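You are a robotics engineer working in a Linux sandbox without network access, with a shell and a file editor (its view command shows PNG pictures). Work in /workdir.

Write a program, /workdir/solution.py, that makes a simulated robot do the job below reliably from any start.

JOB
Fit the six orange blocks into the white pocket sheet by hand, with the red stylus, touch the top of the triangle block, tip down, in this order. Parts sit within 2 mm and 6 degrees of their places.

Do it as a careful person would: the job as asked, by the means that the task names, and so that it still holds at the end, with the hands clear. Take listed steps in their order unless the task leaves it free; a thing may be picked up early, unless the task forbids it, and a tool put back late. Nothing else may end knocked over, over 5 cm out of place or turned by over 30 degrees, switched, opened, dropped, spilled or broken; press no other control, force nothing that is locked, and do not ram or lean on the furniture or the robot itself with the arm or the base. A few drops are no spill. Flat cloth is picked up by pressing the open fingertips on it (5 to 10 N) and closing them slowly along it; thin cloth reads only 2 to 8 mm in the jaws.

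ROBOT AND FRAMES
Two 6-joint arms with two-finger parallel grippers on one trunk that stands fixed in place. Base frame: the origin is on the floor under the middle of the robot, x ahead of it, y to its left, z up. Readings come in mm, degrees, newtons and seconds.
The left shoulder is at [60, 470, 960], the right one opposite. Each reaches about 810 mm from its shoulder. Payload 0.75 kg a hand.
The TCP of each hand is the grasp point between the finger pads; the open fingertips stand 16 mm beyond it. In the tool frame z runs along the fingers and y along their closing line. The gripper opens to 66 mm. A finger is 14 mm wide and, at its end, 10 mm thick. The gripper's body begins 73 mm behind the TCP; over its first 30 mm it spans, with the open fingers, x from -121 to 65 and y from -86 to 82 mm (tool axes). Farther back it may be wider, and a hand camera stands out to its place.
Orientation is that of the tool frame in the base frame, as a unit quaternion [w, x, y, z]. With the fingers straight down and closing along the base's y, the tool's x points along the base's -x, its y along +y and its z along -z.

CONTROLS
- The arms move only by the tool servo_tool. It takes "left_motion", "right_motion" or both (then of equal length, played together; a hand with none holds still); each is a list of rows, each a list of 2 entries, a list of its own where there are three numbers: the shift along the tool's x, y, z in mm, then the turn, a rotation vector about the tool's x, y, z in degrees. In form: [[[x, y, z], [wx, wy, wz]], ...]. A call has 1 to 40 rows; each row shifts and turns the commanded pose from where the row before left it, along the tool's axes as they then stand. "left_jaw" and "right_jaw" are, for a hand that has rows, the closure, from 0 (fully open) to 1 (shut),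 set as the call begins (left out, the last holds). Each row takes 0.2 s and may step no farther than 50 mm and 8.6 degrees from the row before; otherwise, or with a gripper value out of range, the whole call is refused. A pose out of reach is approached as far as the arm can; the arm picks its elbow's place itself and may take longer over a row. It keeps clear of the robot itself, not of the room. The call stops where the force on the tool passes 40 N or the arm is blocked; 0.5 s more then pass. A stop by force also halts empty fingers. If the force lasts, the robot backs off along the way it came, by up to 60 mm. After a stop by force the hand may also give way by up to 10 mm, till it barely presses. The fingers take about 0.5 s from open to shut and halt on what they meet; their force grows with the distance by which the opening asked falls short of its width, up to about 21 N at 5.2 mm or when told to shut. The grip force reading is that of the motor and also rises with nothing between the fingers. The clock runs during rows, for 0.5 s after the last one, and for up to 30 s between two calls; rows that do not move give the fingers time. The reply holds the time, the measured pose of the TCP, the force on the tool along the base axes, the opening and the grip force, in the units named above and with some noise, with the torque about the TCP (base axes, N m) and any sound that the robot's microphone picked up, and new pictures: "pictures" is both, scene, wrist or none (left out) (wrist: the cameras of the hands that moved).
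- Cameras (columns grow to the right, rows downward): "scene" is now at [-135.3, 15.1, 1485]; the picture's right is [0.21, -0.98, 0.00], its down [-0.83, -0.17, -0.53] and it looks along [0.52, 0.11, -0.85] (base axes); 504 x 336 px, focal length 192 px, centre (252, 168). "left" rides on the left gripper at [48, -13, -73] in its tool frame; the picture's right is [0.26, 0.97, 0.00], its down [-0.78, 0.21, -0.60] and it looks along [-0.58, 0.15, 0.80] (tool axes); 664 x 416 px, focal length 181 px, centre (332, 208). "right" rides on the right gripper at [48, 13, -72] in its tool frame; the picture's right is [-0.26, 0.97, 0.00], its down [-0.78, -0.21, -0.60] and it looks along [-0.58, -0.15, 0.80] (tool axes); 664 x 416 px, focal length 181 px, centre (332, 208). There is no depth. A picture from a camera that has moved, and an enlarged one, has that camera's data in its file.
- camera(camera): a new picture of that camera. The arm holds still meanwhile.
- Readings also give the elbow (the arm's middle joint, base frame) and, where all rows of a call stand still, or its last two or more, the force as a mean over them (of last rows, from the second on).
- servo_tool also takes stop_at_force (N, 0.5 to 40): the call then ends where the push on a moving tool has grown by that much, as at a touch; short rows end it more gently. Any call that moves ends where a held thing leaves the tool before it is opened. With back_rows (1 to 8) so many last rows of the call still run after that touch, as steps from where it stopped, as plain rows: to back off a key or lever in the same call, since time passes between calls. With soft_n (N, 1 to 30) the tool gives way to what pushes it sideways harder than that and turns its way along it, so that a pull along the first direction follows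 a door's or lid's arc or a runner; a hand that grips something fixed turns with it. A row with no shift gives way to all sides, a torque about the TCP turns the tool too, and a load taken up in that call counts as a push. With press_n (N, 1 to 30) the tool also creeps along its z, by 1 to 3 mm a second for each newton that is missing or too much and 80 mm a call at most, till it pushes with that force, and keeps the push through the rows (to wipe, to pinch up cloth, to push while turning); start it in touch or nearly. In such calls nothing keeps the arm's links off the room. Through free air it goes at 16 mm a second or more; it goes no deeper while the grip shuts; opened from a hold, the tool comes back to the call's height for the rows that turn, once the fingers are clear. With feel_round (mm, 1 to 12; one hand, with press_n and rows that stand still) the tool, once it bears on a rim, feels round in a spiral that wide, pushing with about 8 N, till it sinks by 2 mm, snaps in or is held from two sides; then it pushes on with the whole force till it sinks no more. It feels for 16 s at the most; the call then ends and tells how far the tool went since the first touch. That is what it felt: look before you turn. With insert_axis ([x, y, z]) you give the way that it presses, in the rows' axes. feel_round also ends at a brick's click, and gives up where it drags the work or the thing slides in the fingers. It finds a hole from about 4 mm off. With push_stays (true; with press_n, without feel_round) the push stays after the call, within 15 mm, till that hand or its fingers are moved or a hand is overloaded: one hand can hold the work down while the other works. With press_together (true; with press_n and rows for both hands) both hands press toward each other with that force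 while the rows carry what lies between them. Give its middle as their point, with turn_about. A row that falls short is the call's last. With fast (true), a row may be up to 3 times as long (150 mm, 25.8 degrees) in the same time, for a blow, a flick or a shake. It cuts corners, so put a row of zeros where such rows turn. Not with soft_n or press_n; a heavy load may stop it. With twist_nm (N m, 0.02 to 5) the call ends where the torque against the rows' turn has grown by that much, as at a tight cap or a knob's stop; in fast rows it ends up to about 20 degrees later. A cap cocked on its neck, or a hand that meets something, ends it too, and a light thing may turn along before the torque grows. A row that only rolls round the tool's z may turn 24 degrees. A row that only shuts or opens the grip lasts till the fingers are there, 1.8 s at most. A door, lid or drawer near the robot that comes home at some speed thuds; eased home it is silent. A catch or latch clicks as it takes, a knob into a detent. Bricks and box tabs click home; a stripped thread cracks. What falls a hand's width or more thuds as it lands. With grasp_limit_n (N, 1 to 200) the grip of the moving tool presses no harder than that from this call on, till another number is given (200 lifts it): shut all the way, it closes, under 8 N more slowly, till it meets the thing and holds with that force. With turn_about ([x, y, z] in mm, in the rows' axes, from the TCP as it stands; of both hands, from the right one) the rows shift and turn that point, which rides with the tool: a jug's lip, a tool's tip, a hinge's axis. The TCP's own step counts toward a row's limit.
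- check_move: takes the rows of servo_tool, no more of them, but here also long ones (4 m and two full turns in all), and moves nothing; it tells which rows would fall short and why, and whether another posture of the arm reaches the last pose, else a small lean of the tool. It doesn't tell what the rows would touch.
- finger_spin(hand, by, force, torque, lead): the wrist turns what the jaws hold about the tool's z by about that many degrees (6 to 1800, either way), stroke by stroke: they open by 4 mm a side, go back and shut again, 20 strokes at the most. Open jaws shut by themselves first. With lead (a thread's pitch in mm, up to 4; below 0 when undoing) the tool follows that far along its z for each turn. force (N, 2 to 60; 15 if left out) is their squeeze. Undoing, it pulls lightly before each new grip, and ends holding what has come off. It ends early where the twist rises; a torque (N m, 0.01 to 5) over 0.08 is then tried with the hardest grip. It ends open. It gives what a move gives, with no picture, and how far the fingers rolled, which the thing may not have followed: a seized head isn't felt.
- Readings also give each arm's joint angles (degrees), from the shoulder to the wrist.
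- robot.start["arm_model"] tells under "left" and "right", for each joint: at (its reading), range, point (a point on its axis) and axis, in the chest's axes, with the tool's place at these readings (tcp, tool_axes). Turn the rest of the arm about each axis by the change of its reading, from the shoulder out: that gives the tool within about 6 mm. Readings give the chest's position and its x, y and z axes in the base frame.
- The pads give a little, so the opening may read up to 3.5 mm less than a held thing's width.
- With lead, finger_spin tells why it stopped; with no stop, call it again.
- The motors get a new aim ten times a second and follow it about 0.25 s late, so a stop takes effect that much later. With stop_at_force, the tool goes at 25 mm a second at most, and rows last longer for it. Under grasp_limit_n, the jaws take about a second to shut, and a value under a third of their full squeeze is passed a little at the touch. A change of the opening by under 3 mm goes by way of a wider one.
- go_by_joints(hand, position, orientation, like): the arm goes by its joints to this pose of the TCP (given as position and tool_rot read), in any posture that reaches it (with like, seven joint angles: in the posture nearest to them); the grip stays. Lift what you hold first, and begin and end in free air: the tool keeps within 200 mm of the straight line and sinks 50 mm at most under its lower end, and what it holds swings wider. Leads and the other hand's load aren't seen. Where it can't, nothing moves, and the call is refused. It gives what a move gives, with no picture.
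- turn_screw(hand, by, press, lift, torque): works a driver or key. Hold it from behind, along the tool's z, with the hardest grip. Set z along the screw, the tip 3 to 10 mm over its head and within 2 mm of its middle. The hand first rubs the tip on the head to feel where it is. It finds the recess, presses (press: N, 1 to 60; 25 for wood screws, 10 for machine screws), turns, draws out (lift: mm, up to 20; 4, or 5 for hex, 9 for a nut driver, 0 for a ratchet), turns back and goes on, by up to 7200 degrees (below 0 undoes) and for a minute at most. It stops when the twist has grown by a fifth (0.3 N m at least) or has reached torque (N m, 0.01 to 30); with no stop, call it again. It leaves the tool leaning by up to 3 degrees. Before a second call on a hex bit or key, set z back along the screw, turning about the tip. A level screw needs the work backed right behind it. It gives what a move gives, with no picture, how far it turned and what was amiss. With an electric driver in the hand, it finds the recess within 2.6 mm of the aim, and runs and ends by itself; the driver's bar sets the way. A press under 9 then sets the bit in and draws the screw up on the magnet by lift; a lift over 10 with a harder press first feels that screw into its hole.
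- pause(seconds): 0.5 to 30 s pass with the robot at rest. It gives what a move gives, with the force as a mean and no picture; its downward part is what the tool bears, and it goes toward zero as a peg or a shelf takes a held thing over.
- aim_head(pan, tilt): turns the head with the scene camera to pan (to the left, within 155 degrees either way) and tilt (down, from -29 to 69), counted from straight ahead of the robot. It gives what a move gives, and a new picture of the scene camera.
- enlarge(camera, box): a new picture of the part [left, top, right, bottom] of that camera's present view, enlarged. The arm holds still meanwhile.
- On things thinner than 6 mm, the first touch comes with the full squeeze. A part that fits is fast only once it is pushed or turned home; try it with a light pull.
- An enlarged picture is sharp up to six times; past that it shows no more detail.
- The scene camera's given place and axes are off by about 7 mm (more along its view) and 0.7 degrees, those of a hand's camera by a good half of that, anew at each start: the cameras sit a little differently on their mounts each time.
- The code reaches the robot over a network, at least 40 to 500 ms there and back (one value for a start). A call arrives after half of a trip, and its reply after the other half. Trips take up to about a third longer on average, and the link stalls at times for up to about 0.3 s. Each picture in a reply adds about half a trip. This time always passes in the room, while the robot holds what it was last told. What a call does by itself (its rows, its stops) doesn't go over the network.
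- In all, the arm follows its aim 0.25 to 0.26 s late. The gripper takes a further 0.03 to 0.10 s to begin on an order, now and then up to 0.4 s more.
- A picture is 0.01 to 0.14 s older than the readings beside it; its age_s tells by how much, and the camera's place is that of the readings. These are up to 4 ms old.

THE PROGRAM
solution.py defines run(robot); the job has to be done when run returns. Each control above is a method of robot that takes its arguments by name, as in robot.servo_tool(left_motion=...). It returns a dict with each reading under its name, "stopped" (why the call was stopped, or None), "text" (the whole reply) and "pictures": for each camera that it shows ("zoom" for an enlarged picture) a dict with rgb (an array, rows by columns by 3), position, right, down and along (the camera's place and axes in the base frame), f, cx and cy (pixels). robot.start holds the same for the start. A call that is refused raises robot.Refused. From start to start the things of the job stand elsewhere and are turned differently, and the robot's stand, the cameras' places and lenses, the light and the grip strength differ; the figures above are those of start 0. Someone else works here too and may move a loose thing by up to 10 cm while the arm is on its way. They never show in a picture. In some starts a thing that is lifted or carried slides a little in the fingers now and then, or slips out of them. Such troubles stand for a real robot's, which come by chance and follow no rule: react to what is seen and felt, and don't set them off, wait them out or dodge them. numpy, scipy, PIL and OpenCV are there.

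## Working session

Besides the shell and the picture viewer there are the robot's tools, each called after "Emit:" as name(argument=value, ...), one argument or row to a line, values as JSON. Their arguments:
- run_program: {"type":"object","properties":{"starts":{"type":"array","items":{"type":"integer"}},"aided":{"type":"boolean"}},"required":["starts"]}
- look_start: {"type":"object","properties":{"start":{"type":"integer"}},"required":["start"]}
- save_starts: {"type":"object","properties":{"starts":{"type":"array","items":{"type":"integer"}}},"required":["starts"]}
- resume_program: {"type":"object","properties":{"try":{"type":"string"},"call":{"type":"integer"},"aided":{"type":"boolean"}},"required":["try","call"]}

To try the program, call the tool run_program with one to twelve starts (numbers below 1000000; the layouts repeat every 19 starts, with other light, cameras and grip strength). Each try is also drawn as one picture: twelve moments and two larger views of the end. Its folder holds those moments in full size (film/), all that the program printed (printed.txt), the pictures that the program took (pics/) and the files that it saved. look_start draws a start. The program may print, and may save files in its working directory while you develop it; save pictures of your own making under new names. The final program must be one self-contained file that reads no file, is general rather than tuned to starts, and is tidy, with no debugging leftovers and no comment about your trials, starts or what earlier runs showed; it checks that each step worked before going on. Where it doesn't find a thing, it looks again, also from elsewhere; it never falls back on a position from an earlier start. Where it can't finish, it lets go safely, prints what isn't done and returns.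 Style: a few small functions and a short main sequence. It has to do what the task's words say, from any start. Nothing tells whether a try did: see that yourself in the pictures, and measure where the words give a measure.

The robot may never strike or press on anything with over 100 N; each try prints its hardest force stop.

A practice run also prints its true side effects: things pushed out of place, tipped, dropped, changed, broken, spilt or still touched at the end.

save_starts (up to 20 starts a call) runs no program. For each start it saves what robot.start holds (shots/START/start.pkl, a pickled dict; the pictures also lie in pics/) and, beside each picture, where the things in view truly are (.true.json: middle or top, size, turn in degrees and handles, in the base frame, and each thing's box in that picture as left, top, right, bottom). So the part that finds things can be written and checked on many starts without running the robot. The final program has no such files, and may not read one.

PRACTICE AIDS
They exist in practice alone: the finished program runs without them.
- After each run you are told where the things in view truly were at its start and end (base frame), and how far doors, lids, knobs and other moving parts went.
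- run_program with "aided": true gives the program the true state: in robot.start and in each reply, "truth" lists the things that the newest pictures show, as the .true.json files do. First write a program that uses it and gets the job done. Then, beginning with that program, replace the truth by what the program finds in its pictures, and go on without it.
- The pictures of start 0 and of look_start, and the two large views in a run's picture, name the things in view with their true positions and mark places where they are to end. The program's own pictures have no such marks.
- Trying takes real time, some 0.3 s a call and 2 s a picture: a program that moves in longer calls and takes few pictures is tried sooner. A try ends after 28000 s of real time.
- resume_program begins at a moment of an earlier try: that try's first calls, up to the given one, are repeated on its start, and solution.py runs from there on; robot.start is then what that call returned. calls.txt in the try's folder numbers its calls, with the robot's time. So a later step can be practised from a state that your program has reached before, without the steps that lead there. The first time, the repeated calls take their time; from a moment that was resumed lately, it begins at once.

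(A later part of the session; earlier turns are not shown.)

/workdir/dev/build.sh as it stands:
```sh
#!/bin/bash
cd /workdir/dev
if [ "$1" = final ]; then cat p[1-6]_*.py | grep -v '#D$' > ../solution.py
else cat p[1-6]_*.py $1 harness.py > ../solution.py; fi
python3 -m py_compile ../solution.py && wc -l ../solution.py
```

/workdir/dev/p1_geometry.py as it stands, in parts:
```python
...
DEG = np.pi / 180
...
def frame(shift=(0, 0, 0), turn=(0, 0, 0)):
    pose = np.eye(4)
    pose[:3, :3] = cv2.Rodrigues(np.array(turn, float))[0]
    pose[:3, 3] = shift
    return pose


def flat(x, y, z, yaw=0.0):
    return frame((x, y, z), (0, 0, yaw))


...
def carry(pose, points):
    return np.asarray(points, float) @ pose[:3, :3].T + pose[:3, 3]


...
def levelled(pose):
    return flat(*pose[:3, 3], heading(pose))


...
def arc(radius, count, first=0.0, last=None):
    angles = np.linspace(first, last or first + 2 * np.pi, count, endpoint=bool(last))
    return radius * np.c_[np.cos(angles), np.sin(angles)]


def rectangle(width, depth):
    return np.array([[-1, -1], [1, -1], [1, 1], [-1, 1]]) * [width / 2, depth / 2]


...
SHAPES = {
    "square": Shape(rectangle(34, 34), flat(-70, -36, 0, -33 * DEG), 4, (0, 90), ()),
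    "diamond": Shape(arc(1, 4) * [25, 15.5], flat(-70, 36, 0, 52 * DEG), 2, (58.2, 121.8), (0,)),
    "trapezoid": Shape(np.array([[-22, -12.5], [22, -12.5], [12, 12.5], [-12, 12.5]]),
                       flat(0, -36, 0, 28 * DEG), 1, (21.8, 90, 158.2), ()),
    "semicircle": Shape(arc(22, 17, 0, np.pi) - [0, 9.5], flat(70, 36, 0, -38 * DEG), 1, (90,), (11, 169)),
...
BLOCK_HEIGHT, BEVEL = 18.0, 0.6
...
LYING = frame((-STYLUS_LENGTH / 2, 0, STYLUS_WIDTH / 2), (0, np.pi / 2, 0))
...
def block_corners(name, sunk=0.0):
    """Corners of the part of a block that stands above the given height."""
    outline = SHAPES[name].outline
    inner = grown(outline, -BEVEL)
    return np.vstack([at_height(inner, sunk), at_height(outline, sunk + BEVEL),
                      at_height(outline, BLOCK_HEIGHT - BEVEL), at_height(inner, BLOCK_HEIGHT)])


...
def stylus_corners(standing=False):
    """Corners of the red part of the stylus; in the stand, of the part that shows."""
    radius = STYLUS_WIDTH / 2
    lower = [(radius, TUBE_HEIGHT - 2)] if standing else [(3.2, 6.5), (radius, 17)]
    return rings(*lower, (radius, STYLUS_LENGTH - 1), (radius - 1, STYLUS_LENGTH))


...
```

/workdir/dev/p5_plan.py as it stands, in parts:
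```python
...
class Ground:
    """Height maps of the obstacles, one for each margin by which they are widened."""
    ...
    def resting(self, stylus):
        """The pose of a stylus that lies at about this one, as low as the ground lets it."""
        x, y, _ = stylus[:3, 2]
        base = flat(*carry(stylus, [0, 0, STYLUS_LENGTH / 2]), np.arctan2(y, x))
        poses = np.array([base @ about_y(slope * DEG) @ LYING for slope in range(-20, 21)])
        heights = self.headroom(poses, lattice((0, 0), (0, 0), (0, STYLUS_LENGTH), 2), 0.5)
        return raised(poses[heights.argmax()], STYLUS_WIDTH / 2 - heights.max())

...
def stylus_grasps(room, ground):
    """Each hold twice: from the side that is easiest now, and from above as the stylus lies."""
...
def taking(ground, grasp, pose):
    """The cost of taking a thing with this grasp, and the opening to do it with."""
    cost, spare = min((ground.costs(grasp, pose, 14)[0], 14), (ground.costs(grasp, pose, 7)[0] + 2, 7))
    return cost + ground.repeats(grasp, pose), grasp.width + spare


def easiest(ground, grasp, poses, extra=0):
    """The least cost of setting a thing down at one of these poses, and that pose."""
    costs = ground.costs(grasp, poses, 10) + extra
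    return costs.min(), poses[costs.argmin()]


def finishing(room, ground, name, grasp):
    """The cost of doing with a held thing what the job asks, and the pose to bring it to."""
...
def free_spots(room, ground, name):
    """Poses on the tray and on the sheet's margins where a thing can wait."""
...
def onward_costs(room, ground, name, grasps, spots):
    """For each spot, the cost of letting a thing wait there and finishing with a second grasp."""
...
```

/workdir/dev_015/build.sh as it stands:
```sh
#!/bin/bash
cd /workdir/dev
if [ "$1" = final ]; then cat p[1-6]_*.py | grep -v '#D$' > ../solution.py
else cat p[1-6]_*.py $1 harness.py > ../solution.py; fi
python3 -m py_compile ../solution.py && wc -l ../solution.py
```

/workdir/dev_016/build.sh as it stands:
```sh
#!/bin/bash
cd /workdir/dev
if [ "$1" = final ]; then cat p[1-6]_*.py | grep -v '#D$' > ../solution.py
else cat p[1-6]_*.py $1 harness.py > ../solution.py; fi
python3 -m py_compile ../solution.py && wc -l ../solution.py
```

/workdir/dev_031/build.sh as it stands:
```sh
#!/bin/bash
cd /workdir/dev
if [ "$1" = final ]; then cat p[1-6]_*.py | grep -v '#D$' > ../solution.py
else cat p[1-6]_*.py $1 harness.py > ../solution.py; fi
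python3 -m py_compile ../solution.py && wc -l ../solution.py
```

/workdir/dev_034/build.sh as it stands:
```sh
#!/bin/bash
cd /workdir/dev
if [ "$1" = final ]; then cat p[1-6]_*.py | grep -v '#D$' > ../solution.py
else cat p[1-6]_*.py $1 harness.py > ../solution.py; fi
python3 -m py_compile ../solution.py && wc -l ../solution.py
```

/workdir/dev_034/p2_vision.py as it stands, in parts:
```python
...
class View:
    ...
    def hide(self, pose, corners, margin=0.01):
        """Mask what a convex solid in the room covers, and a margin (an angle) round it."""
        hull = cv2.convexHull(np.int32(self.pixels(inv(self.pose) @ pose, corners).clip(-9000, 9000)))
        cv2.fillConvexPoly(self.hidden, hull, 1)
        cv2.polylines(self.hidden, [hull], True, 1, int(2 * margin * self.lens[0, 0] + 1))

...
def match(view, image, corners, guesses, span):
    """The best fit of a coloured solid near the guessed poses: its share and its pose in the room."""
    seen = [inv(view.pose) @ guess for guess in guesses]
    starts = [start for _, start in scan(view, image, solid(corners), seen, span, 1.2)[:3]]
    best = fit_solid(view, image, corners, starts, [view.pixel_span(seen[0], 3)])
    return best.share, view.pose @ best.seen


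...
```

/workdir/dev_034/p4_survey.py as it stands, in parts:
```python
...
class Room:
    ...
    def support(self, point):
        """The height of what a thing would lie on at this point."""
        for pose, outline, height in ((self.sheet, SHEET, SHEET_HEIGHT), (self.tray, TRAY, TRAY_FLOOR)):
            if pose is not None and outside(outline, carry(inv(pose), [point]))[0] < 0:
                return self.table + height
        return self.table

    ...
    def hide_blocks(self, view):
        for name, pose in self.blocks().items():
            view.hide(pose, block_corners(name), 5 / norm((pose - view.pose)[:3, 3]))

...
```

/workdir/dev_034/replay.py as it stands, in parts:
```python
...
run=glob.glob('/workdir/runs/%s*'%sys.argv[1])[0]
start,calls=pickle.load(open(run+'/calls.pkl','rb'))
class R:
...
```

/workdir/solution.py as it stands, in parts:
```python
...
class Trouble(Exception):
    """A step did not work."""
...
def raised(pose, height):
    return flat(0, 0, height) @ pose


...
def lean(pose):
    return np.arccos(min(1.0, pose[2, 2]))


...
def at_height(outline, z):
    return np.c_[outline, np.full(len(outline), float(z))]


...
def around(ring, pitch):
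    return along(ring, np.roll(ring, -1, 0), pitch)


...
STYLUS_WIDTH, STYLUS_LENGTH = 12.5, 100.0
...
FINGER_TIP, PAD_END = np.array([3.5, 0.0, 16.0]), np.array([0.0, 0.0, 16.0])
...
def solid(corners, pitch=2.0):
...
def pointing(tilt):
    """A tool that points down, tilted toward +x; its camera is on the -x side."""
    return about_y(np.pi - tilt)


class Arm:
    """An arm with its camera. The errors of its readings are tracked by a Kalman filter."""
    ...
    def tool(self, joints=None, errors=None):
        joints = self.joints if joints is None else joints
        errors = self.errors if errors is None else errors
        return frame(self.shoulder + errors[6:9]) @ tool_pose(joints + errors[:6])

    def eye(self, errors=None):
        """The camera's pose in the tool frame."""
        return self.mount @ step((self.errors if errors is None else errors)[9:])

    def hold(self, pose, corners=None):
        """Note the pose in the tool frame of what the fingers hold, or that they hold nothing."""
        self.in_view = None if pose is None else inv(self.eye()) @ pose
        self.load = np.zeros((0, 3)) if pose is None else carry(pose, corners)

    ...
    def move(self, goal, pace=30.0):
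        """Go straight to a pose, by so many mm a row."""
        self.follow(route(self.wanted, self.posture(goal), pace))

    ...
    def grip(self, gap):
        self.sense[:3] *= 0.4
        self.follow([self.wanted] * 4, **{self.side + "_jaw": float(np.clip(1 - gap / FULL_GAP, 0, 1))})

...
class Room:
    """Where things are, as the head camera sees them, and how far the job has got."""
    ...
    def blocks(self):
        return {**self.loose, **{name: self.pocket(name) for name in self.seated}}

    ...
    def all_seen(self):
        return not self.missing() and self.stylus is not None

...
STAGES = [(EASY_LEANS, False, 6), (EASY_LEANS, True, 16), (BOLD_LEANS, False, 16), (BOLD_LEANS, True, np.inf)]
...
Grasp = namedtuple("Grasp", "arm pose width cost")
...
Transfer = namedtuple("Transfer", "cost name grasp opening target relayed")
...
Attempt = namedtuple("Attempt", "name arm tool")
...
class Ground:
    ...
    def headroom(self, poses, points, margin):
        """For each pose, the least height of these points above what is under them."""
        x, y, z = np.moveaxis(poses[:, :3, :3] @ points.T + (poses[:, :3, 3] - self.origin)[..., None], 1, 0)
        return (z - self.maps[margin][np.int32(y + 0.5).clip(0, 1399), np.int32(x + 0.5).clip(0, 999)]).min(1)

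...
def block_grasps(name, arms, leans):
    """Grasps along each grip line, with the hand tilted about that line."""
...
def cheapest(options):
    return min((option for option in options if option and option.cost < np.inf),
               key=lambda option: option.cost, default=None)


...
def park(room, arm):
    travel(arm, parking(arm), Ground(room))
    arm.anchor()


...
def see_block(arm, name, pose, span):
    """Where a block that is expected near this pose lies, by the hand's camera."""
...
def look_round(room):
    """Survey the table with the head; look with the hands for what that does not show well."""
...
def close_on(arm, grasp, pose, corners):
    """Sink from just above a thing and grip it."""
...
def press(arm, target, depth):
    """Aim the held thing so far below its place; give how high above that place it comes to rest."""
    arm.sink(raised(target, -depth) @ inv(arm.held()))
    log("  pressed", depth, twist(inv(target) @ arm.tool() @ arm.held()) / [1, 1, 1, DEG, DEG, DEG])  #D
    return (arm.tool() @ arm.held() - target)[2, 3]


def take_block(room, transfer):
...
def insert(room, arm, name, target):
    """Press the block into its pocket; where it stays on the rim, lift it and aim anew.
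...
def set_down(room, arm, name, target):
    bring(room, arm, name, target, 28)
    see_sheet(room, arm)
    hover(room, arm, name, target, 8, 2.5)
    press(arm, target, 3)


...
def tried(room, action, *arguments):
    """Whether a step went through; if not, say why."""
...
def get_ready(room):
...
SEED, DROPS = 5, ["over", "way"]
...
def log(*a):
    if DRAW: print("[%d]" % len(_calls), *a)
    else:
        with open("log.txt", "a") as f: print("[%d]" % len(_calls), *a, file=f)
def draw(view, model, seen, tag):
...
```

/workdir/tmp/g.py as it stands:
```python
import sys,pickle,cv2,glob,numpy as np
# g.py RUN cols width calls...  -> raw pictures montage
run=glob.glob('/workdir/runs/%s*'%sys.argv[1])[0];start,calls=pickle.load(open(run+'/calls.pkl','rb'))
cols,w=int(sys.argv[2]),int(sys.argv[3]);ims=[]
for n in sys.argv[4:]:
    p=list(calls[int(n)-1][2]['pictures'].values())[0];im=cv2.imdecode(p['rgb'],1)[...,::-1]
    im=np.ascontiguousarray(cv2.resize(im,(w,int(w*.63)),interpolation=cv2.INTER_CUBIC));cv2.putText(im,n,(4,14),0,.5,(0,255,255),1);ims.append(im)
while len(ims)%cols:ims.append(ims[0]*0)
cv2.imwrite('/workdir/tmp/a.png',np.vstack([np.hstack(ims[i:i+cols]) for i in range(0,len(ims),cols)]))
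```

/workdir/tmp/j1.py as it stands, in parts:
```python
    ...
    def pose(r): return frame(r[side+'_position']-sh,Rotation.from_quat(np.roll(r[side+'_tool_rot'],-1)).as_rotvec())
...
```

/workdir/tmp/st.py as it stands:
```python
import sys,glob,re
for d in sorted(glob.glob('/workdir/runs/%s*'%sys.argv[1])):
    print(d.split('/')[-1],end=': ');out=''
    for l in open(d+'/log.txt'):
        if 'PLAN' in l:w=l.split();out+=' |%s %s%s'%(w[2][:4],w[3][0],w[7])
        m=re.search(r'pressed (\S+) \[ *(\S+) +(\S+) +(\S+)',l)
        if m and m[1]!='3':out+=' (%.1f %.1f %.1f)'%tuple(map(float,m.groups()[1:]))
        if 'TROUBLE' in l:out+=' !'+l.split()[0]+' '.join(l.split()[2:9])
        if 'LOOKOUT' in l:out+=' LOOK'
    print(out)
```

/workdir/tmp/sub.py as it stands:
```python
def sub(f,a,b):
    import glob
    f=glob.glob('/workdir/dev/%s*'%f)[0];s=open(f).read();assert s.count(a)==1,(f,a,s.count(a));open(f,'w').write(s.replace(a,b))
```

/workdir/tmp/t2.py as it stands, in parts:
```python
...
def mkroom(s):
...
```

```bash
cd /workdir; python3 tmp/st.py 038 | cut -c1-900; grep -A42 "PLAN trapezoid" runs/038_start47/log.txt | head -62 | grep -v "sits?" | cut -c1-140; echo; grep -E "PLAN|gripped|TROUBLE|held|  from" runs/038_start52/log.txt | tail -22 | cut -c1-150;  grep -A12 "PLAN trapezoid right" runs/038_start9/log.txt | cut -c1-130 | grep -E "PLAN|grip|sunk|held"
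```

```text
038_start28:  |pent l16 ![37]the pentagon block is not where it |pent r16 (-1.9 1.6 4.1) (-0.5 0.4 -0.6) |semi l8 (-1.2 -0.2 0.2) |tria r0 |tria l8 (1.8 -0.8 4.3) (0.4 -0.4 3.6) |squa r0 |squa l8 (-0.3 0.1 -0.9) |diam r24 |diam l0 (-0.8 -0.7 3.5) (-0.4 -0.3 -1.1) |trap r40 |trap l0 (0.3 0.7 -1.4) |styl l44 ![378]let fall for practice LOOK |styl l110 LOOK |styl r70 ![444]let fall for practice LOOK |styl r70 (1.1 1.6 -0.3) (-0.1 0.7 1.7) (-1.2 0.5 -3.8)
038_start47:  |pent l16 (0.2 1.0 -0.1) |semi l8 (-0.7 0.8 4.6) (-0.6 -0.4 -0.7) |tria r0 |tria l8 (0.8 0.5 -0.6) |squa r0 |squa l8 (-0.8 -0.1 -0.7) |diam r24 |diam l0 (0.6 -0.0 -0.8) |trap r40 ![268]the right arm fell short: stopped in LOOK LOOK |trap l32 ![295]the trapezoid block is not where it LOOK LOOK |trap l32 ![324]the trapezoid block is not where it LOOK LOOK |trap l32 ![351]the trapezoid block is not where it LOOK LOOK |trap l32 ![380]the trapezoid block is not where it LOOK LOOK |trap l32 ![407]the trapezoid block is not where it LOOK LOOK |trap l32 ![436]the trapezoid block is not where it LOOK LOOK |trap r40 ![463]the trapezoid block is not where it LOOK LOOK |trap r40 ![490]the trapezoid block is not where it LOOK LOOK |trap l32 ![517]the trapezoid block is not where it LOOK LOOK |trap l32 ![547]the trapezoid block is not where it LOOK LOOK |trap r40 ![574]the trapezoid bloc
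038_start52:  |pent r0 (0.9 0.7 -0.7) |tria r24 (0.1 -0.9 -0.3) |squa r0 LOOK |squa l0 (0.8 -0.0 -0.3) |trap r8 |trap l0 (0.3 0.5 -0.7) |diam r24 |diam l0 (1.2 -0.7 -0.5) |semi r16 (-0.7 -0.9 -0.5) |styl r28 ![307]let fall for practice LOOK |styl r70 ![333]the right arm fell short: stopped in LOOK |styl r70 ![364]let fall for practice LOOK
038_start9:  |pent l16 (-0.1 -0.8 -0.3) |semi l8 ![66]the semicircle block is not where it |diam l24 ![84]the fingers did not close as planned |tria r0 |tria l8 (0.2 -0.3 -0.6) |squa r0 |squa l8 (-0.2 -0.3 -0.3) |diam l24 (-0.2 -0.3 0.1) |semi r32 (-0.5 -0.9 -1.4) |trap r40 |trap l0 (-0.5 0.3 -0.7) |styl l44 ![329]let fall for practice LOOK |styl r54 LOOK |styl r70 ![396]let fall for practice LOOK |styl r70 (2.2 1.1 0.5) (-0.5 1.0 -0.4) (-0.6 0.5 1.1)
[255] PLAN trapezoid right cost 8.9 tilt 40 [383.04 111.32 751.64] relay
[259]   see trapezoid 0.92 [-1.18 -1.81 -1.65] [ 0.06  0.01 -0.3 ]
[260]    settle 0.93 0.21 [ 0.14  0.11 -0.29  0.21  0.37 -0.38]
[261]   see trapezoid 0.96 [-0.6   0.03  0.25] [ 0.07 -0.1  -0.18]
[262]    settle 1.17 1.42 [-0.18  0.18 -0.06  0.09 -0.27 -0.13]
[263]   sunk [-1.43  1.11 -1.43]
[264]   gripped gap 39.8 of 40.9 [-0.35  2.98 -0.07]
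[265]   held trapezoid 1.00 gap 39.8 [ 2.28 -2.56  1.51 -0.16 -0.27  0.13]
[267] STOPPED stopped in row 15 (right hand): the held thing left the tool; the commanded pose is now the measured one
[267] LAG [  4.86   8.17 -13.08  18.68   7.96 -39.32] [ 47.02  51.11  56.73  20.66  44.66 -26.52]
[268] TROUBLE the right arm fell short: stopped in row 15 (right hand): the held thing left the tool; the commanded pose is now the measured
[274] sheet share 0.93
[274]   tray 1.18 [438.62 -96.26 739.64]
[277]   stylus 0.95 [563.24 -52.4  747.12] [-0. -0.  1.]
[277]   strays [(array([457.29, -95.77, 751.64]), np.float64(27.559621213284142))]
[277] survey: sheet [460.92 146.57 751.64] -89.81 seated ['diamond', 'pentagon', 'semicircle', 'square', 'triangle'] loose []
[277] LOOKOUT [ 400.   -100.    739.64]
[280]   calib right share 0.91 [0.91 0.91 0.67] [ 0.45  1.19 -0.72] [-0.21  0.   -0.05]
[285] LOOKOUT [400.   100.   739.64]
[288]   calib left share 0.94 [0.94 0.94 0.94] [0.19 0.06 0.02] [-0.09 -0.17  0.15]
[290]   trapezoid 0.84 [455.88 -95.2  745.35] yaw -146.2 lean 18.2 next 0
[292]   from [455.88 -95.2  745.35] [ 0. -0.  1.] [ -0.11 -12.79  26.28]
[292] PLAN trapezoid left cost 8.7 tilt 32 [424.92 146.45 745.64] 
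[295]   see trapezoid 0.42 [ 5.23  4.71 -0.3 ] [-0.   -0.01 19.31]
[295] TROUBLE the trapezoid block is not where it was seen
[301] sheet share 0.93
[301]   tray 1.17 [438.59 -96.26 739.64]
[304]   stylus 0.95 [563.28 -52.38 747.1 ] [-0. -0.  1.]
[304]   strays [(array([457.29, -95.77, 751.64]), np.float64(27.559622365653563))]
[304] survey: sheet [460.92 146.57 751.64] -89.81 seated ['diamond', 'pentagon', 'semicircle', 'square', 'triangle'] loose []
[304] LOOKOUT [ 400.   -100.    739.64]
[307]   calib right share 0.92 [0.92 0.92 0.92] [-0.31  0.13 -0.19] [ 0.01 -0.04 -0.01]
[312] LOOKOUT [400.   100.   739.64]
[315]   calib left share 0.95 [0.95 0.95 0.95] [ 0.08 -0.17  0.11] [-0.02 -0.    0.01]
[317]   trapezoid 0.89 [455.9  -95.36 745.29] yaw -146.4 lean 18.6 next 0
[319]   from [455.9  -95.36 745.29] [ 0. -0.  1.] [  0.11 -12.79  26.28]
[319] PLAN trapezoid left cost 8.8 tilt 32 [424.92 146.45 745.64] 
[322]   see trapezoid 0.70 [1.75 3.4  1.73] [ 0.75 -3.29 17.04]
[323]    settle 2.92 3.68 [-0.01 -0.02 -0.43  0.31 -0.19 -0.46]
[324]   see trapezoid 0.40 [-3.39 -1.67  1.76] [ 0.02  0.03 -0.71]
[324] TROUBLE the trapezoid block is not where it was seen
[330] sheet share 0.93
[330]   tray 1.17 [438.62 -96.29 739.64]
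[333]   stylus 0.96 [563.28 -52.4  747.1 ] [-0. -0.  1.]
[333]   strays [(array([457.29, -95.77, 751.64]), np.float64(27.559623483746105))]
[333] survey: sheet [460.92 146.57 751.64] -89.81 seated ['diamond', 'pentagon', 'semicircle', 'square', 'triangle'] loose []
[333] LOOKOUT [ 400.   -100.    739.64]

[250]   held diamond 1.00 gap 24.9 [ 0.01 -0.01 -0.01  0.05 -0.09  0.03]
[264]   from [335.13 -94.08 755.26] [0. 0. 1.] [ 4.41  1.5  26.31]
[264] PLAN semicircle right cost 9.3 tilt 16 [492.56 -18.82 761.98] 
[272]   gripped gap 20.7 of 22.0 [-0.13  0.43  0.28]
[273]   held semicircle 0.97 gap 20.7 [-0.86  0.26  0.51 -0.02 -0.02 -0.28]
[278]   held semicircle 0.97 gap 20.7 [ 0.05  0.13 -0.26 -0.03  0.   -0.38]
[281]   held semicircle 0.91 gap 20.7 [ 0.19 -0.08  0.22 -0.02 -0.03  0.27]
[291]   from [ 565.43 -196.69  764.04] [0. 0. 1.] [-3.43 -1.53 67.06]
[291] PLAN stylus right cost 0.8 tilt 28 [491.81  51.19 779.98] 
[300]   gripped gap 11.8 of 12.5 [-2.42  0.01  0.68]
[302]   held stylus 0.93 gap 11.8 [ 2.25  1.83 -0.62 -0.05 -0.01 -0.  ]
[307] TROUBLE let fall for practice
[323]   from [468.79  40.5  774.23] [-0.24 -0.97  0.  ] [-12.23   0.    40.45]
[323] PLAN stylus right cost 12.6 tilt 70 [ 387.27 -181.34  766.23] relay
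[331]   gripped gap 11.6 of 12.5 [-0.57 -0.07 -0.17]
[332] STOPPED stopped in row 11 (right hand): the held thing left the tool; the commanded pose is now the measured one
[333] TROUBLE the right arm fell short: stopped in row 11 (right hand): the held thing left the tool; the commanded pose is now the measured one
[350]   from [471.72  45.38 774.23] [-0.22 -0.98  0.  ] [-12.23   0.    52.45]
[350] PLAN stylus right cost 9.9 tilt 70 [491.81  51.18 779.98] 
[359]   gripped gap 11.5 of 12.5 [-1.13 -0.85 -0.52]
[361]   held stylus 1.00 gap 11.5 [ 0.4  -0.57  1.22  0.59 -0.14  0.12]
[364] TROUBLE let fall for practice
[261] PLAN trapezoid right cost 8.9 tilt 40 [380.67 107.75 766.32] relay
[269]   sunk [-0.91  4.45  2.18]
[270]   sunk [-1.14  4.6   0.14]
[271]   gripped gap 39.6 of 40.9 [-0.42  4.32  0.39]
[272]   held trapezoid 0.93 gap 39.6 [ 3.74 -1.99  0.41 -0.15  0.14  1.03]
[277]   held trapezoid 0.96 gap 39.6 [ 0.09  0.11 -0.09 -0.03 -0.13 -0.16]
```

```bash
cd /workdir; tail -22 runs/038_start52/log.txt | grep -v "sits?" | cut -c1-150; cd tmp; python3 g.py 038_start52 2 664 373 379; cp a.png b.png;  python3 g.py 038_start47 2 664 275 282 290 295; python3 -c "
import cv2,numpy as np
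cv2.imwrite('a.png',np.vstack([cv2.imread('b.png'),cv2.imread('a.png')]))"
```

```text
[370]   tray 1.57 [ 430.66 -187.74  755.98]
[371]   lying 0.28 [ 598.52 -214.36  761.37] [ 0.97 -0.25 -0.02]
[371]   lying 0.20 [ 704.51 -234.29  762.92] [-0.97  0.22  0.  ]
[371]   stylus 0.28 [ 598.51 -214.36  762.23] [ 0.97 -0.25  0.  ]
[371]   lying 0.28 [ 598.28 -214.28  761.42] [ 0.97 -0.25 -0.02]
[371]   lying 0.20 [ 704.13 -234.04  762.31] [-0.98  0.22  0.  ]
[371]   stylus 0.28 [ 598.27 -214.27  762.23] [ 0.97 -0.25  0.  ]
[372]   lying 0.44 [576.08 -27.13 772.69] [-0.87  0.49  0.01]
[372]   lying 0.76 [477.77  26.64 773.35] [ 0.88 -0.46 -0.04]
[372]   stylus 0.76 [477.73  26.65 774.23] [ 0.89 -0.46  0.  ]
[372] survey: sheet [455.74  50.81 767.98] -89.38 seated ['diamond', 'pentagon', 'semicircle', 'square', 'trapezoid', 'triangle'] loose []
[372] LOOKOUT [522.01   3.42 774.23]
[375]   calib left share 1.00 [1.   1.   0.55] [-0.99 -0.44  0.36] [0.03 0.09 0.08]
[377]   lying 0.17 [ 676.7  -378.31  760.99] [-0.07  1.    0.03]
[377]   lying 0.17 [ 673.39 -272.42  760.74] [ 0.07 -1.   -0.03]
[377]   stylus 0.17 [ 673.39 -272.39  762.23] [ 0.07 -1.    0.  ]
[378]   lying 1.00 [475.64  27.61 774.73] [ 0.87 -0.49 -0.02]
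[378]   lying 0.85 [575.9  -28.38 772.99] [-0.87  0.49  0.  ]
[378]   stylus 1.00 [475.63  27.61 774.23] [ 0.87 -0.49  0.  ]
[379]   lying 0.48 [ 726.09 -358.87  760.17] [-0.59  0.81  0.05]
[379]   lying 0.54 [ 668.48 -279.59  760.81] [ 0.58 -0.81 -0.07]
[379]   stylus 0.54 [ 668.4  -279.49  762.23] [ 0.58 -0.82  0.  ]Traceback (most recent call last):
  File "/workdir/tmp/g.py", line 6, in <module>
    p=list(calls[int(n)-1][2]['pictures'].values())[0];im=cv2.imdecode(p['rgb'],1)[...,::-1]
      ~~~~~~~~~~~~~~~~~~~~~~~~~~~~~~~~~~~~~~~~~~~~~^^^
IndexError: list index out of range
Traceback (most recent call last):
  File "<string>", line 3, in <module>
    cv2.imwrite('a.png',np.vstack([cv2.imread('b.png'),cv2.imread('a.png')]))
                        ~~~~~~~~~^^^^^^^^^^^^^^^^^^^^^^^^^^^^^^^^^^^^^^^^^^^
ValueError: all the input array dimensions except for the concatenation axis must match exactly, but along dimension 1, the array at index 0 has size 1512 and the array at index 1 has size 1328
```

View /workdir/tmp/a.png

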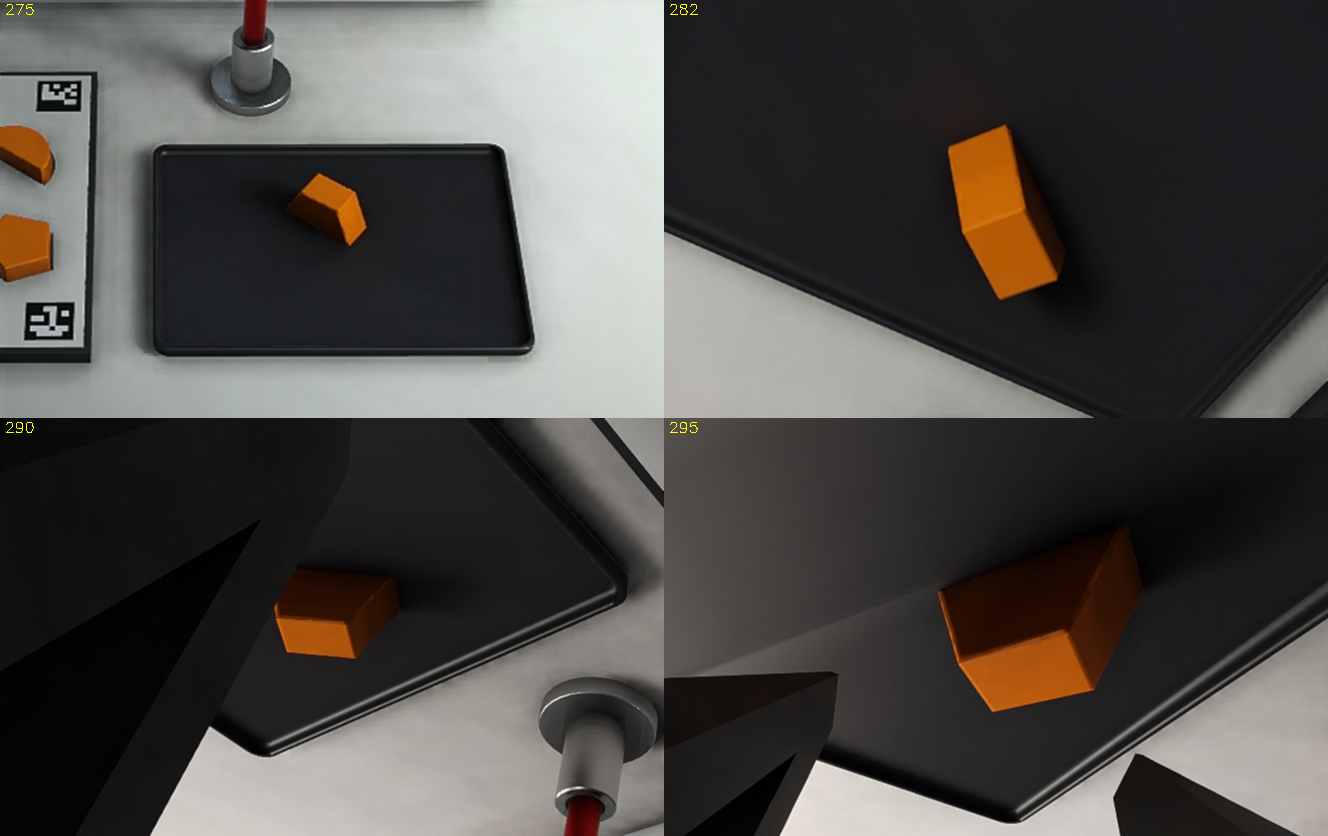

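```bash
cd /workdir; dev/build.sh; cd tmp; grep -E "tray|survey" ../runs/038_start52/log.txt | tail -2 | cut -c1-90; cat > k8.py <<'E'
from t2 import *
room=mkroom(14);room.loose={};room.seated=set(SHAPES)
print(room.sheet[:3,3],room.tray[:3,3],room.stand[:3,3])
g=Ground(room,'stylus')
room.stylus=g.resting(flat(518,-3,762,np.arctan2(-.49,.87))@LYING);print(room.stylus[:3,3])
grasps=stylus_grasps(room,g);spots=free_spots(room,g,'stylus');print(len(spots))
on=onward_costs(room,g,'stylus',grasps,spots);print(np.isfinite(on).sum())
for gr in grasps:
    c,o=taking(g,gr,room.stylus)
    if c<np.inf:print(gr.arm.side,'tilt %.0f'%(np.arccos(-gr.pose[2,2])/DEG),gr.pose[:3,3].round(),'%.1f'%c,'fin %.1f'%finishing(room,g,'stylus',gr)[0],'spot %.1f %.1f'%(easiest(g,gr,spots)[0],easiest(g,gr,spots,on)[0]))
E
python3 k8.py
```

```text
1489 ../solution.py
[370]   tray 1.57 [ 430.66 -187.74  755.98]
[372] survey: sheet [455.74  50.81 767.98] -89.38 seated ['diamond', 'pentagon', 'semicirc
[455.  45. 762.] [ 430. -195.  750.] [ 563. -204.  758.]
[474.43  21.54 768.25]
46
44
left tilt 118 [-12.   0.  66.] 4.3 fin inf spot inf inf
left tilt 118 [-12.   0.  66.] 4.3 fin inf spot inf inf
left tilt 118 [-15.   0.  64.] 8.2 fin inf spot inf inf
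left tilt 118 [-15.   2.  64.] 6.5 fin inf spot inf inf
left tilt 118 [-12.   0.  78.] 7.4 fin inf spot inf inf
left tilt 118 [-12.   0.  78.] 7.4 fin inf spot inf inf
left tilt 118 [-15.   0.  76.] 9.4 fin inf spot inf inf
left tilt 118 [-15.   2.  76.] 7.8 fin inf spot inf inf
left tilt 126 [-14.   0.  62.] 9.5 fin inf spot inf inf
left tilt 126 [-14.   2.  62.] 8.0 fin inf spot inf inf
left tilt 126 [-12.   0.  75.] 5.9 fin inf spot inf inf
left tilt 126 [-12.   0.  75.] 5.9 fin inf spot inf inf
left tilt 126 [-14.   0.  74.] 8.4 fin inf spot inf inf
left tilt 126 [-14.   2.  74.] 8.4 fin inf spot inf inf
```

```bash
cd /workdir; rm -rf dev_038; cp -r dev dev_038; cd tmp; python3 - <<'E'
from sub import sub
sub('p1','''# A block: its outline, its pocket in the sheet, its symmetry, and the lines (in degrees) to
# grip it along: those that meet a flat side, and the less firm ones from corner to corner.
Shape = namedtuple("Shape", "outline pocket folds firm_grips corner_grips")
SHAPES = {
    "square": Shape(rectangle(34, 34), flat(-70, -36, 0, -33 * DEG), 4, (0, 90), ()),
    "diamond": Shape(arc(1, 4) * [25, 15.5], flat(-70, 36, 0, 52 * DEG), 2, (58.2, 121.8), (0,)),
    "trapezoid": Shape(np.array([[-22, -12.5], [22, -12.5], [12, 12.5], [-12, 12.5]]),
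                       flat(0, -36, 0, 28 * DEG), 1, (21.8, 90, 158.2), ()),
    "semicircle": Shape(arc(22, 17, 0, np.pi) - [0, 9.5], flat(70, 36, 0, -38 * DEG), 1, (90,), (11, 169)),
    "pentagon": Shape(arc(21, 5, np.pi / 2), flat(70, -36, 0, 92 * DEG), 5, (18, 54, 90, 126, 162), ()),
    "triangle": Shape(arc(23.5, 3, np.pi / 2), flat(0, 36, 0, 24 * DEG), 3, (30, 90, 150), ()),
}''','''# A block: its outline, its pocket in the sheet, its symmetry, the lines (in degrees) to grip it along
# (those that meet a flat side, and less firm ones between corners), and the sides that it can stand on.
Shape = namedtuple("Shape", "outline pocket folds firm_grips corner_grips sides")
SHAPES = {
    "square": Shape(rectangle(34, 34), flat(-70, -36, 0, -33 * DEG), 4, (0, 90), (), (270,)),
    "diamond": Shape(arc(1, 4) * [25, 15.5], flat(-70, 36, 0, 52 * DEG), 2, (58.2, 121.8), (0,), (58.2,)),
    "trapezoid": Shape(np.array([[-22, -12.5], [22, -12.5], [12, 12.5], [-12, 12.5]]),
                       flat(0, -36, 0, 28 * DEG), 1, (21.8, 90, 158.2), (), (21.8, 90, 270)),
    "semicircle": Shape(arc(22, 17, 0, np.pi) - [0, 9.5],
                        flat(70, 36, 0, -38 * DEG), 1, (90,), (11, 169), (90, 270)),
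    "pentagon": Shape(arc(21, 5, np.pi / 2), flat(70, -36, 0, 92 * DEG), 5, range(18, 180, 36), (), (270,)),
    "triangle": Shape(arc(23.5, 3, np.pi / 2), flat(0, 36, 0, 24 * DEG), 3, (30, 90, 150), (), (270,)),
}''')
sub('p1','''def rings(*radii''','''def tipped_corners(name, side):
    """Corners of a block that stands on the side facing so many degrees round, its faces along x."""
    stance = frame(turn=(np.pi / 2, 0, 0)) @ flat(0, 0, -BLOCK_HEIGHT / 2, (270 - side) * DEG)
    corners = carry(stance, block_corners(name))
    return corners - [0, 0, corners[:, 2].min()]


def rings(*radii''')
sub('p4','''        self.loose, self.seated, self.strays = {}, set(), []''','''        self.loose, self.tipped, self.seated, self.strays = {}, {}, set(), []''')
sub('p4','''    def missing(self):''','''    def corners(self, name):
        return stylus_corners() if name == "stylus" else self.tipped.get(name, block_corners(name))

    def missing(self):''')
sub('p4','view.hide(pose, block_corners(name), 5','view.hide(pose, self.corners(name), 5')
sub('p4','''        self.hide_blocks(view)
        guesses = [flat(*middle[:2], self.support(middle), yaw * DEG)
                   for yaw in range(0, 360 // SHAPES[name].folds, 8)]
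        return match(view, view.orange, block_corners(name), guesses, max(8, radius - 12))
''','''        """The share and pose of a block at this spot, and its corners if it has fallen on a side."""
        self.hide_blocks(view)
        guesses = [flat(*middle[:2], self.support(middle), yaw * DEG) for yaw in range(0, 360, 8)]
        span, distinct = max(8, radius - 12), -(-len(guesses) // SHAPES[name].folds)
        best = *match(view, view.orange, block_corners(name), guesses[:distinct], span), None
        if best[0] < 0.9 and any(attempt.name == name for attempt in self.attempts):
            for corners in (tipped_corners(name, side) for side in SHAPES[name].sides):
                share, pose = match(view, view.orange, corners, guesses, span)
                best = max(best, (share - 0.1, pose, corners), key=lambda found: found[0])
        return best
''')
sub('p4','''            for share, pose, name in sorted(''','''            for share, pose, tipped, name in sorted(''')
sub('p4','''                    self.loose[name] = levelled(pose)
''','''                    self.loose[name] = levelled(pose)
                    if tipped is not None:
                        self.tipped[name] = tipped
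''')
sub('p4','''"next", max([m[0] for m in matches if m[2] != name''','''"TIPPED" * (tipped is not None), "next", max([m[0] for m in matches if m[3] != name''')
sub('p4','self.loose, self.stylus = {}, None','self.loose, self.tipped, self.stylus = {}, {}, None')
E
../dev/build.sh; ls -la ../runs/0[23]*/calls.pkl | awk '{print $5/1e6,$9}' | tr '\n' ' ' | sed 's#../runs/##g; s#/calls.pkl##g'; cat ../dev/replay.py; cat w1.py | head -30
```

```text
1508 ../solution.py
9.2359 020_start14 35.376 021_start10 40.7033 021_start3 38.4334 021_start6 33.3772 021_start7 34.9232 022_start12 40.2946 022_start15 36.5005 022_start16 9.67408 024_start14 28.2591 025_start14 40.5747 026_start7 34.6977 028_start19 37.0115 028_start20 38.2016 028_start21 36.607 028_start22 36.2191 028_start23 37.7513 028_start24 38.8252 028_start25 32.1572 028_start26 40.0393 029_start29 39.381 029_start35 36.4602 030_start10 39.5535 030_start27 40.5667 030_start3 40.1641 030_start4 34.6159 031_start38 43.212 031_start39 39.4694 031_start40 36.6966 031_start41 36.204 031_start42 38.7018 031_start43 41.9661 031_start44 32.2795 031_start45 36.4599 034_start46 47.5267 034_start47 37.0805 034_start48 40.6651 034_start49 36.0482 034_start50 35.4685 034_start51 39.6707 034_start52 38.1743 034_start53 34.6188 034_start54 41.893 034_start55 40.9158 034_start56 32.15 035_start47 46.3603 035_start52 7.88866 036_start0 38.5992 037_start1 43.0068 037_start2 55.5976 038_start28 108.879 038_start47 46.3814 038_start52 51.458 038_start9 import sys,pickle,cv2,os,glob,shutil
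sys.path.insert(0,'/workdir');import solution as S
run=glob.glob('/workdir/runs/%s*'%sys.argv[1])[0]
start,calls=pickle.load(open(run+'/calls.pkl','rb'))
class R:
    replay=True;Refused=type('Refused',(Exception,),{})
    def __init__(s):s.start=start;s.i=0
    def __getattr__(s,name):
        def call(**k):
            if s.i>=min(len(calls),int(sys.argv[2]) if len(sys.argv)>2 else 9999) or calls[s.i][0]!=name: print('replay diverges at',s.i,name);os._exit(0)
            r=dict(calls[s.i][2]);s.i+=1
            r['pictures']={c:{**p,'rgb':cv2.imdecode(p['rgb'],1)} for c,p in r['pictures'].items()};return r
        return call
shutil.rmtree('/workdir/tmp/draw',True);os.makedirs('/workdir/tmp/draw');S.DRAW=True
S.run(R())
import sys,pickle,cv2,os,glob,importlib.util,numpy as np
cv2.setNumThreads(1)
run=glob.glob('/workdir/runs/%s*'%sys.argv[1])[0]
spec=importlib.util.spec_from_file_location('S',run+'/solution.py');S=importlib.util.module_from_spec(spec);spec.loader.exec_module(S)
start,calls=pickle.load(open(run+'/calls.pkl','rb'))
out=[]
class End(BaseException):pass
class R:
    replay=True;Refused=type('Refused',(Exception,),{})
    def __init__(s):s.start=start;s.i=0
    def __getattr__(s,name):
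        def call(**k):
            if s.i>=len(calls) or calls[s.i][0]!=name: print('diverges',s.i);raise End()
            r=dict(calls[s.i][2]);s.i+=1
            r['pictures']={c:{**p,'rgb':cv2.imdecode(p['rgb'],1)} for c,p in r['pictures'].items()};return r
        return call
r=R();S.log=lambda *a:None
V=S.View.__init__
def init(s,p):V(s,p);s.n=r.i
S.View.__init__=init
fs=S.fit_solid
def fit_solid(view,image,corners,starts,reaches):
    res=fs(view,image,corners,starts,reaches)
    f=sys._getframe(1).f_code.co_name
    if f=='match':f=sys._getframe(2).f_code.co_name
    out.append(dict(kind=f,n=view.n,red=image is view.red,corners=corners,starts=starts,reaches=reaches,hidden=np.packbits(view.hidden>0),share=res.share,seen=res.seen,pose=view.pose))
    return res
S.fit_solid=fit_solid
si=S.Room.sits
def sits(s,view,name):
```

```bash
cd /workdir/tmp; python3 - <<'E'
from sub import sub
sub('p5','''# How high a block that is not made out may stand, since it may be on its side.
STRAY_HEIGHT = 50
''','''# How high a block may stand that is on its side, or that is not made out.
TIPPED_HEIGHT = 45
# A block that stands on a side is set down like this: leaning so far on one edge that it falls flat.
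LEANING = frame((0, 15, 1), (40 * DEG, 0, 0)) @ flat(0, BLOCK_HEIGHT / 2, 0)
''')
sub('p5','arc(radius + 3, 12), STRAY_HEIGHT)','arc(radius + 3, 12), TIPPED_HEIGHT)')
sub('p5','''    return things + [(pose, SHAPES[name].outline, pose[2, 3] + BLOCK_HEIGHT - room.table)
                     for name, pose in room.blocks().items() if name != without]
''','''    for name, pose in room.blocks().items():
        outline, height = SHAPES[name].outline, BLOCK_HEIGHT
        if name in room.tipped:
            outline, height = rectangle(50, BLOCK_HEIGHT), TIPPED_HEIGHT
        if name != without:
            things.append((pose, outline, pose[2, 3] + height - room.table))
    return things
''')
sub('p5','''def free_spots(room, ground, name):
    """Poses on the tray and on the sheet's margins where a thing can wait."""
''','''def free_spots(room, ground, outline):
    """Poses on the tray and on the sheet's margins where there is room for this outline."""
''')
sub('p5','''    outline = rectangle(STYLUS_LENGTH, 40) if name == "stylus" else SHAPES[name].outline
    spots = spots[ground.headroom(spots, around(at_height(outline, 0), 4)[0], 8) > -2]
    return spots @ LYING if name == "stylus" else spots
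''','''    return spots[ground.headroom(spots, around(at_height(outline, 0), 4)[0], 8) > -2]
''')
sub('p5','''        spots = free_spots(room, ground, name)
        if not len(spots):
''','''        spots = (free_spots(room, ground, rectangle(STYLUS_LENGTH, 40)) @ LYING if name == "stylus"
                 else free_spots(room, ground, SHAPES[name].outline))
        if not len(spots):
''')
sub('p5','''def plan(room):''','''def topplings(room, name):
    """Ways to take a block that stands on a side by its faces, and to topple it at a low free spot."""
    ground, corners = Ground(room, name), room.corners(name)
    top = corners[corners[:, 2] > corners[:, 2].max() - 1].mean(0)
    spots = free_spots(room, ground, rectangle(48, 60))
    for arm, flip, tilt in itertools.product(room.arms, (0, np.pi), range(-16, 41, 8)):
        pose = flat(*top - [0, 0, 7], flip) @ pointing(tilt * DEG) @ frame(-PAD_END)
        grasp = Grasp(arm, pose, BLOCK_HEIGHT, (tilt / 16) ** 2)
        cost, opening = taking(ground, grasp, room.loose[name])
        if cost < np.inf and len(spots):
            rest, target = easiest(ground, grasp, spots @ LEANING, spots[:, 2, 3] - room.table)
            yield Transfer(cost + rest, name, grasp, opening, target, True)


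def plan(room):''')
sub('p5','''    names, stages, best = list(room.loose), STAGES, None
''','''    names, stages = [name for name in room.loose if name not in room.tipped], STAGES
    best = cheapest(option for name in room.tipped for option in topplings(room, name))
''')
sub('p6','''def see_block(arm, name, pose, span):''','''def see_block(room, arm, name, pose, span):''')
sub('p6','match(view, view.orange, block_corners(name), guesses, span)','match(view, view.orange, room.corners(name), guesses, span)')
sub('p6','draw(view, solid(block_corners(name)), inv','draw(view, solid(room.corners(name)), inv')
sub('p6','''    corners = stylus_corners() if name == "stylus" else block_corners(name)
''','''    corners = room.corners(name)
''')
sub('p6','view.hide(pose, block_corners(other))','view.hide(pose, room.corners(other))')
sub('p6','pose = see_block(arm, name, pose, span)','pose = see_block(room, arm, name, pose, span)')
sub('p6','close_on(arm, grasp, pose, block_corners(name))','close_on(arm, grasp, pose, room.corners(name))')
sub('p6','''    press(arm, target, 3)


''','''    press(arm, target, 3)


def topple(arm, target):
    """Open the fingers round a block that leans, and draw them away to the side where it falls."""
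    arm.grip(BLOCK_HEIGHT + 10)
    arm.hold(None)
    arm.move(frame(target[:3, 2] * [50, 50, 10]) @ arm.tool(), 3)


''')
sub('p6','''        insert(room, arm, name, target)
    if name != "stylus":
''','''        insert(room, arm, name, target)
    if name in room.tipped:
        topple(arm, target)
    if name != "stylus":
''')
E
cat > ../dev/t_tip.py <<'E'

# practice only: stand each block on a side once, to try the recovery
_next, _done, _rng = next_step, set(), np.random.default_rng(SEED)
def _stand_up(room, name):
    ground, options = Ground(room, name), []
    spots = free_spots(room, ground, rectangle(60, 60))
    spots = spots[spots[:, 2, 3] < room.table + 5]
    for grasp in block_grasps(name, room.arms, [(-24, 0, 0), (-16, 0, 0), (-8, 0, 0)]):
        cost, opening = taking(ground, grasp, room.loose[name])
        if cost == np.inf or not len(spots): continue
        y = grasp.pose[:3, 1]
        for end in (62, 56):
            turn = frame(turn=-(end * DEG - np.arcsin(grasp.pose[2, 0] * -1)) * y)
            turn = raised(turn, 2 - carry(turn, block_corners(name))[:, 2].min())
            rest, target = easiest(ground, grasp, spots @ turn)
            if lean(turn) > 68 * DEG: options.append(Transfer(cost + rest + _rng.uniform(0, 8) - lean(turn) / DEG / 2, name, grasp, opening, target, True))
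    t = cheapest(options)
    if t is None: return False
    arm = t.grasp.arm
    log("STAND UP", name, arm.side, lean(t.target) / DEG)
    room.attempts.append(Attempt(name, arm, np.eye(4)))
    def go():
        take_block(room, t); set_down(room, arm, name, t.target)
        arm.grip(t.grasp.width + 16); arm.hold(None); arm.move(arm.tool() @ flat(0, 0, -45), 5)
    tried(room, go); tried(room, let_go, arm, t.grasp); room.loose[name] = t.target; park(room, arm)
    return True
def next_step(room):
    if not room.tipped:
        for name in room.loose:
            if name not in _done and _stand_up(room, name):
                _done.add(name); return
    _next(room)
def run(robot):
    room = Room(robot, [Arm(robot, side) for side in ("left", "right")])
    try:
        get_ready(room); look_round(room)
        while len(room.seated) < 6 and len(room.attempts) < 26 and (len(_done) < 6 or room.tipped or not room.all_seen()):
            next_step(room); look_round(room)
    except Trouble as t: print("Stopped:", t)
E
sed -i 's/^# practice only: stand/SEED = 1\n&/' ../dev/t_tip.py; ../dev/build.sh t_tip.py; cat > k9.py <<'E'
from t2 import *
import solution as S
S.take_block=lambda *a:(_ for _ in()).throw(Trouble('x'));S.let_go=S.park=lambda *a:None;S.log=print
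for s in(7,10,16):
    room=mkroom(s);room.robot.Refused=KeyError
    for n in SHAPES:
        keep=room.loose[n];print(s,n,S._stand_up(room,n));room.loose[n]=keep
        for side in SHAPES[n].sides:
            room.tipped={n:tipped_corners(n,side)};b=cheapest(topplings(room,n));print('   ',side,room.tipped[n].min(0).round(1),room.tipped[n].max(0).round(1),b and (round(b.cost,1),b.grasp.arm.side,b.target[:3,3].round()));room.tipped={}
E
python3 k9.py 2>&1 | grep -v -i trouble | head -70
```

```text
1578 ../solution.py
7 square False
    270 [-17.  -9.   0.] [17.  9. 34.] (np.float64(12.4), 'right', array([344., 174., 769.]))
7 diamond False
    58.2 [-21.2  -9.    0. ] [21.2  9.  26.3] (np.float64(12.6), 'right', array([331., 182., 769.]))
7 trapezoid False
    21.8 [-19.8  -9.    0. ] [16.1  9.  40.9] (np.float64(12.2), 'right', array([344., 174., 769.]))
    90 [-22.  -9.   0.] [22.  9. 25.] (np.float64(12.2), 'right', array([344., 174., 769.]))
    270 [-22.  -9.   0.] [22.  9. 25.] (np.float64(12.2), 'right', array([344., 174., 769.]))
7 semicircle False
    90 [-22.  -9.   0.] [22.  9. 22.] (np.float64(12.2), 'left', array([505., 160., 769.]))
    270 [-22.  -9.   0.] [22.  9. 22.] (np.float64(12.2), 'left', array([505., 160., 769.]))
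7 pentagon False
    270 [-20.  -9.   0.] [20.  9. 38.] (np.float64(12.3), 'left', array([505., 160., 769.]))
7 triangle False
    270 [-20.4  -9.    0. ] [20.4  9.  35.3] (np.float64(12.3), 'right', array([323., 182., 769.]))
STAND UP square right 80.0
10 square True
    270 [-17.  -9.   0.] [17.  9. 34.] (np.float64(4.4), 'right', array([324., -95., 761.]))
10 diamond False
    58.2 [-21.2  -9.    0. ] [21.2  9.  26.3] (np.float64(12.1), 'right', array([266., 129., 769.]))
10 trapezoid False
    21.8 [-19.8  -9.    0. ] [16.1  9.  40.9] (np.float64(12.5), 'right', array([266., 129., 769.]))
    90 [-22.  -9.   0.] [22.  9. 25.] (np.float64(12.5), 'right', array([266., 129., 769.]))
    270 [-22.  -9.   0.] [22.  9. 25.] (np.float64(12.5), 'right', array([266., 129., 769.]))
10 semicircle False
    90 [-22.  -9.   0.] [22.  9. 22.] (np.float64(12.1), 'left', array([455., 110., 769.]))
    270 [-22.  -9.   0.] [22.  9. 22.] (np.float64(12.1), 'left', array([455., 110., 769.]))
10 pentagon False
    270 [-20.  -9.   0.] [20.  9. 38.] (np.float64(12.2), 'left', array([455., 110., 769.]))
10 triangle False
    270 [-20.4  -9.    0. ] [20.4  9.  35.3] (np.float64(12.0), 'right', array([266., 129., 769.]))
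16 square False
    270 [-17.  -9.   0.] [17.  9. 34.] (np.float64(12.7), 'right', array([273., 182., 769.]))
STAND UP diamond left 80.00000000000001
16 diamond True
    58.2 [-21.2  -9.    0. ] [21.2  9.  26.3] (np.float64(4.3), 'left', array([355., -41., 761.]))
16 trapezoid False
    21.8 [-19.8  -9.    0. ] [16.1  9.  40.9] (np.float64(12.9), 'right', array([273., 182., 769.]))
    90 [-22.  -9.   0.] [22.  9. 25.] (np.float64(12.9), 'right', array([273., 182., 769.]))
    270 [-22.  -9.   0.] [22.  9. 25.] (np.float64(12.9), 'right', array([273., 182., 769.]))
16 semicircle False
    90 [-22.  -9.   0.] [22.  9. 22.] (np.float64(14.7), 'left', array([260., 146., 769.]))
    270 [-22.  -9.   0.] [22.  9. 22.] (np.float64(14.7), 'left', array([260., 146., 769.]))
16 pentagon False
    270 [-20.  -9.   0.] [20.  9. 38.] (np.float64(4.7), 'right', array([352., -15., 761.]))
16 triangle False
    270 [-20.4  -9.    0. ] [20.4  9.  35.3] (np.float64(12.3), 'right', array([273., 182., 769.]))
```

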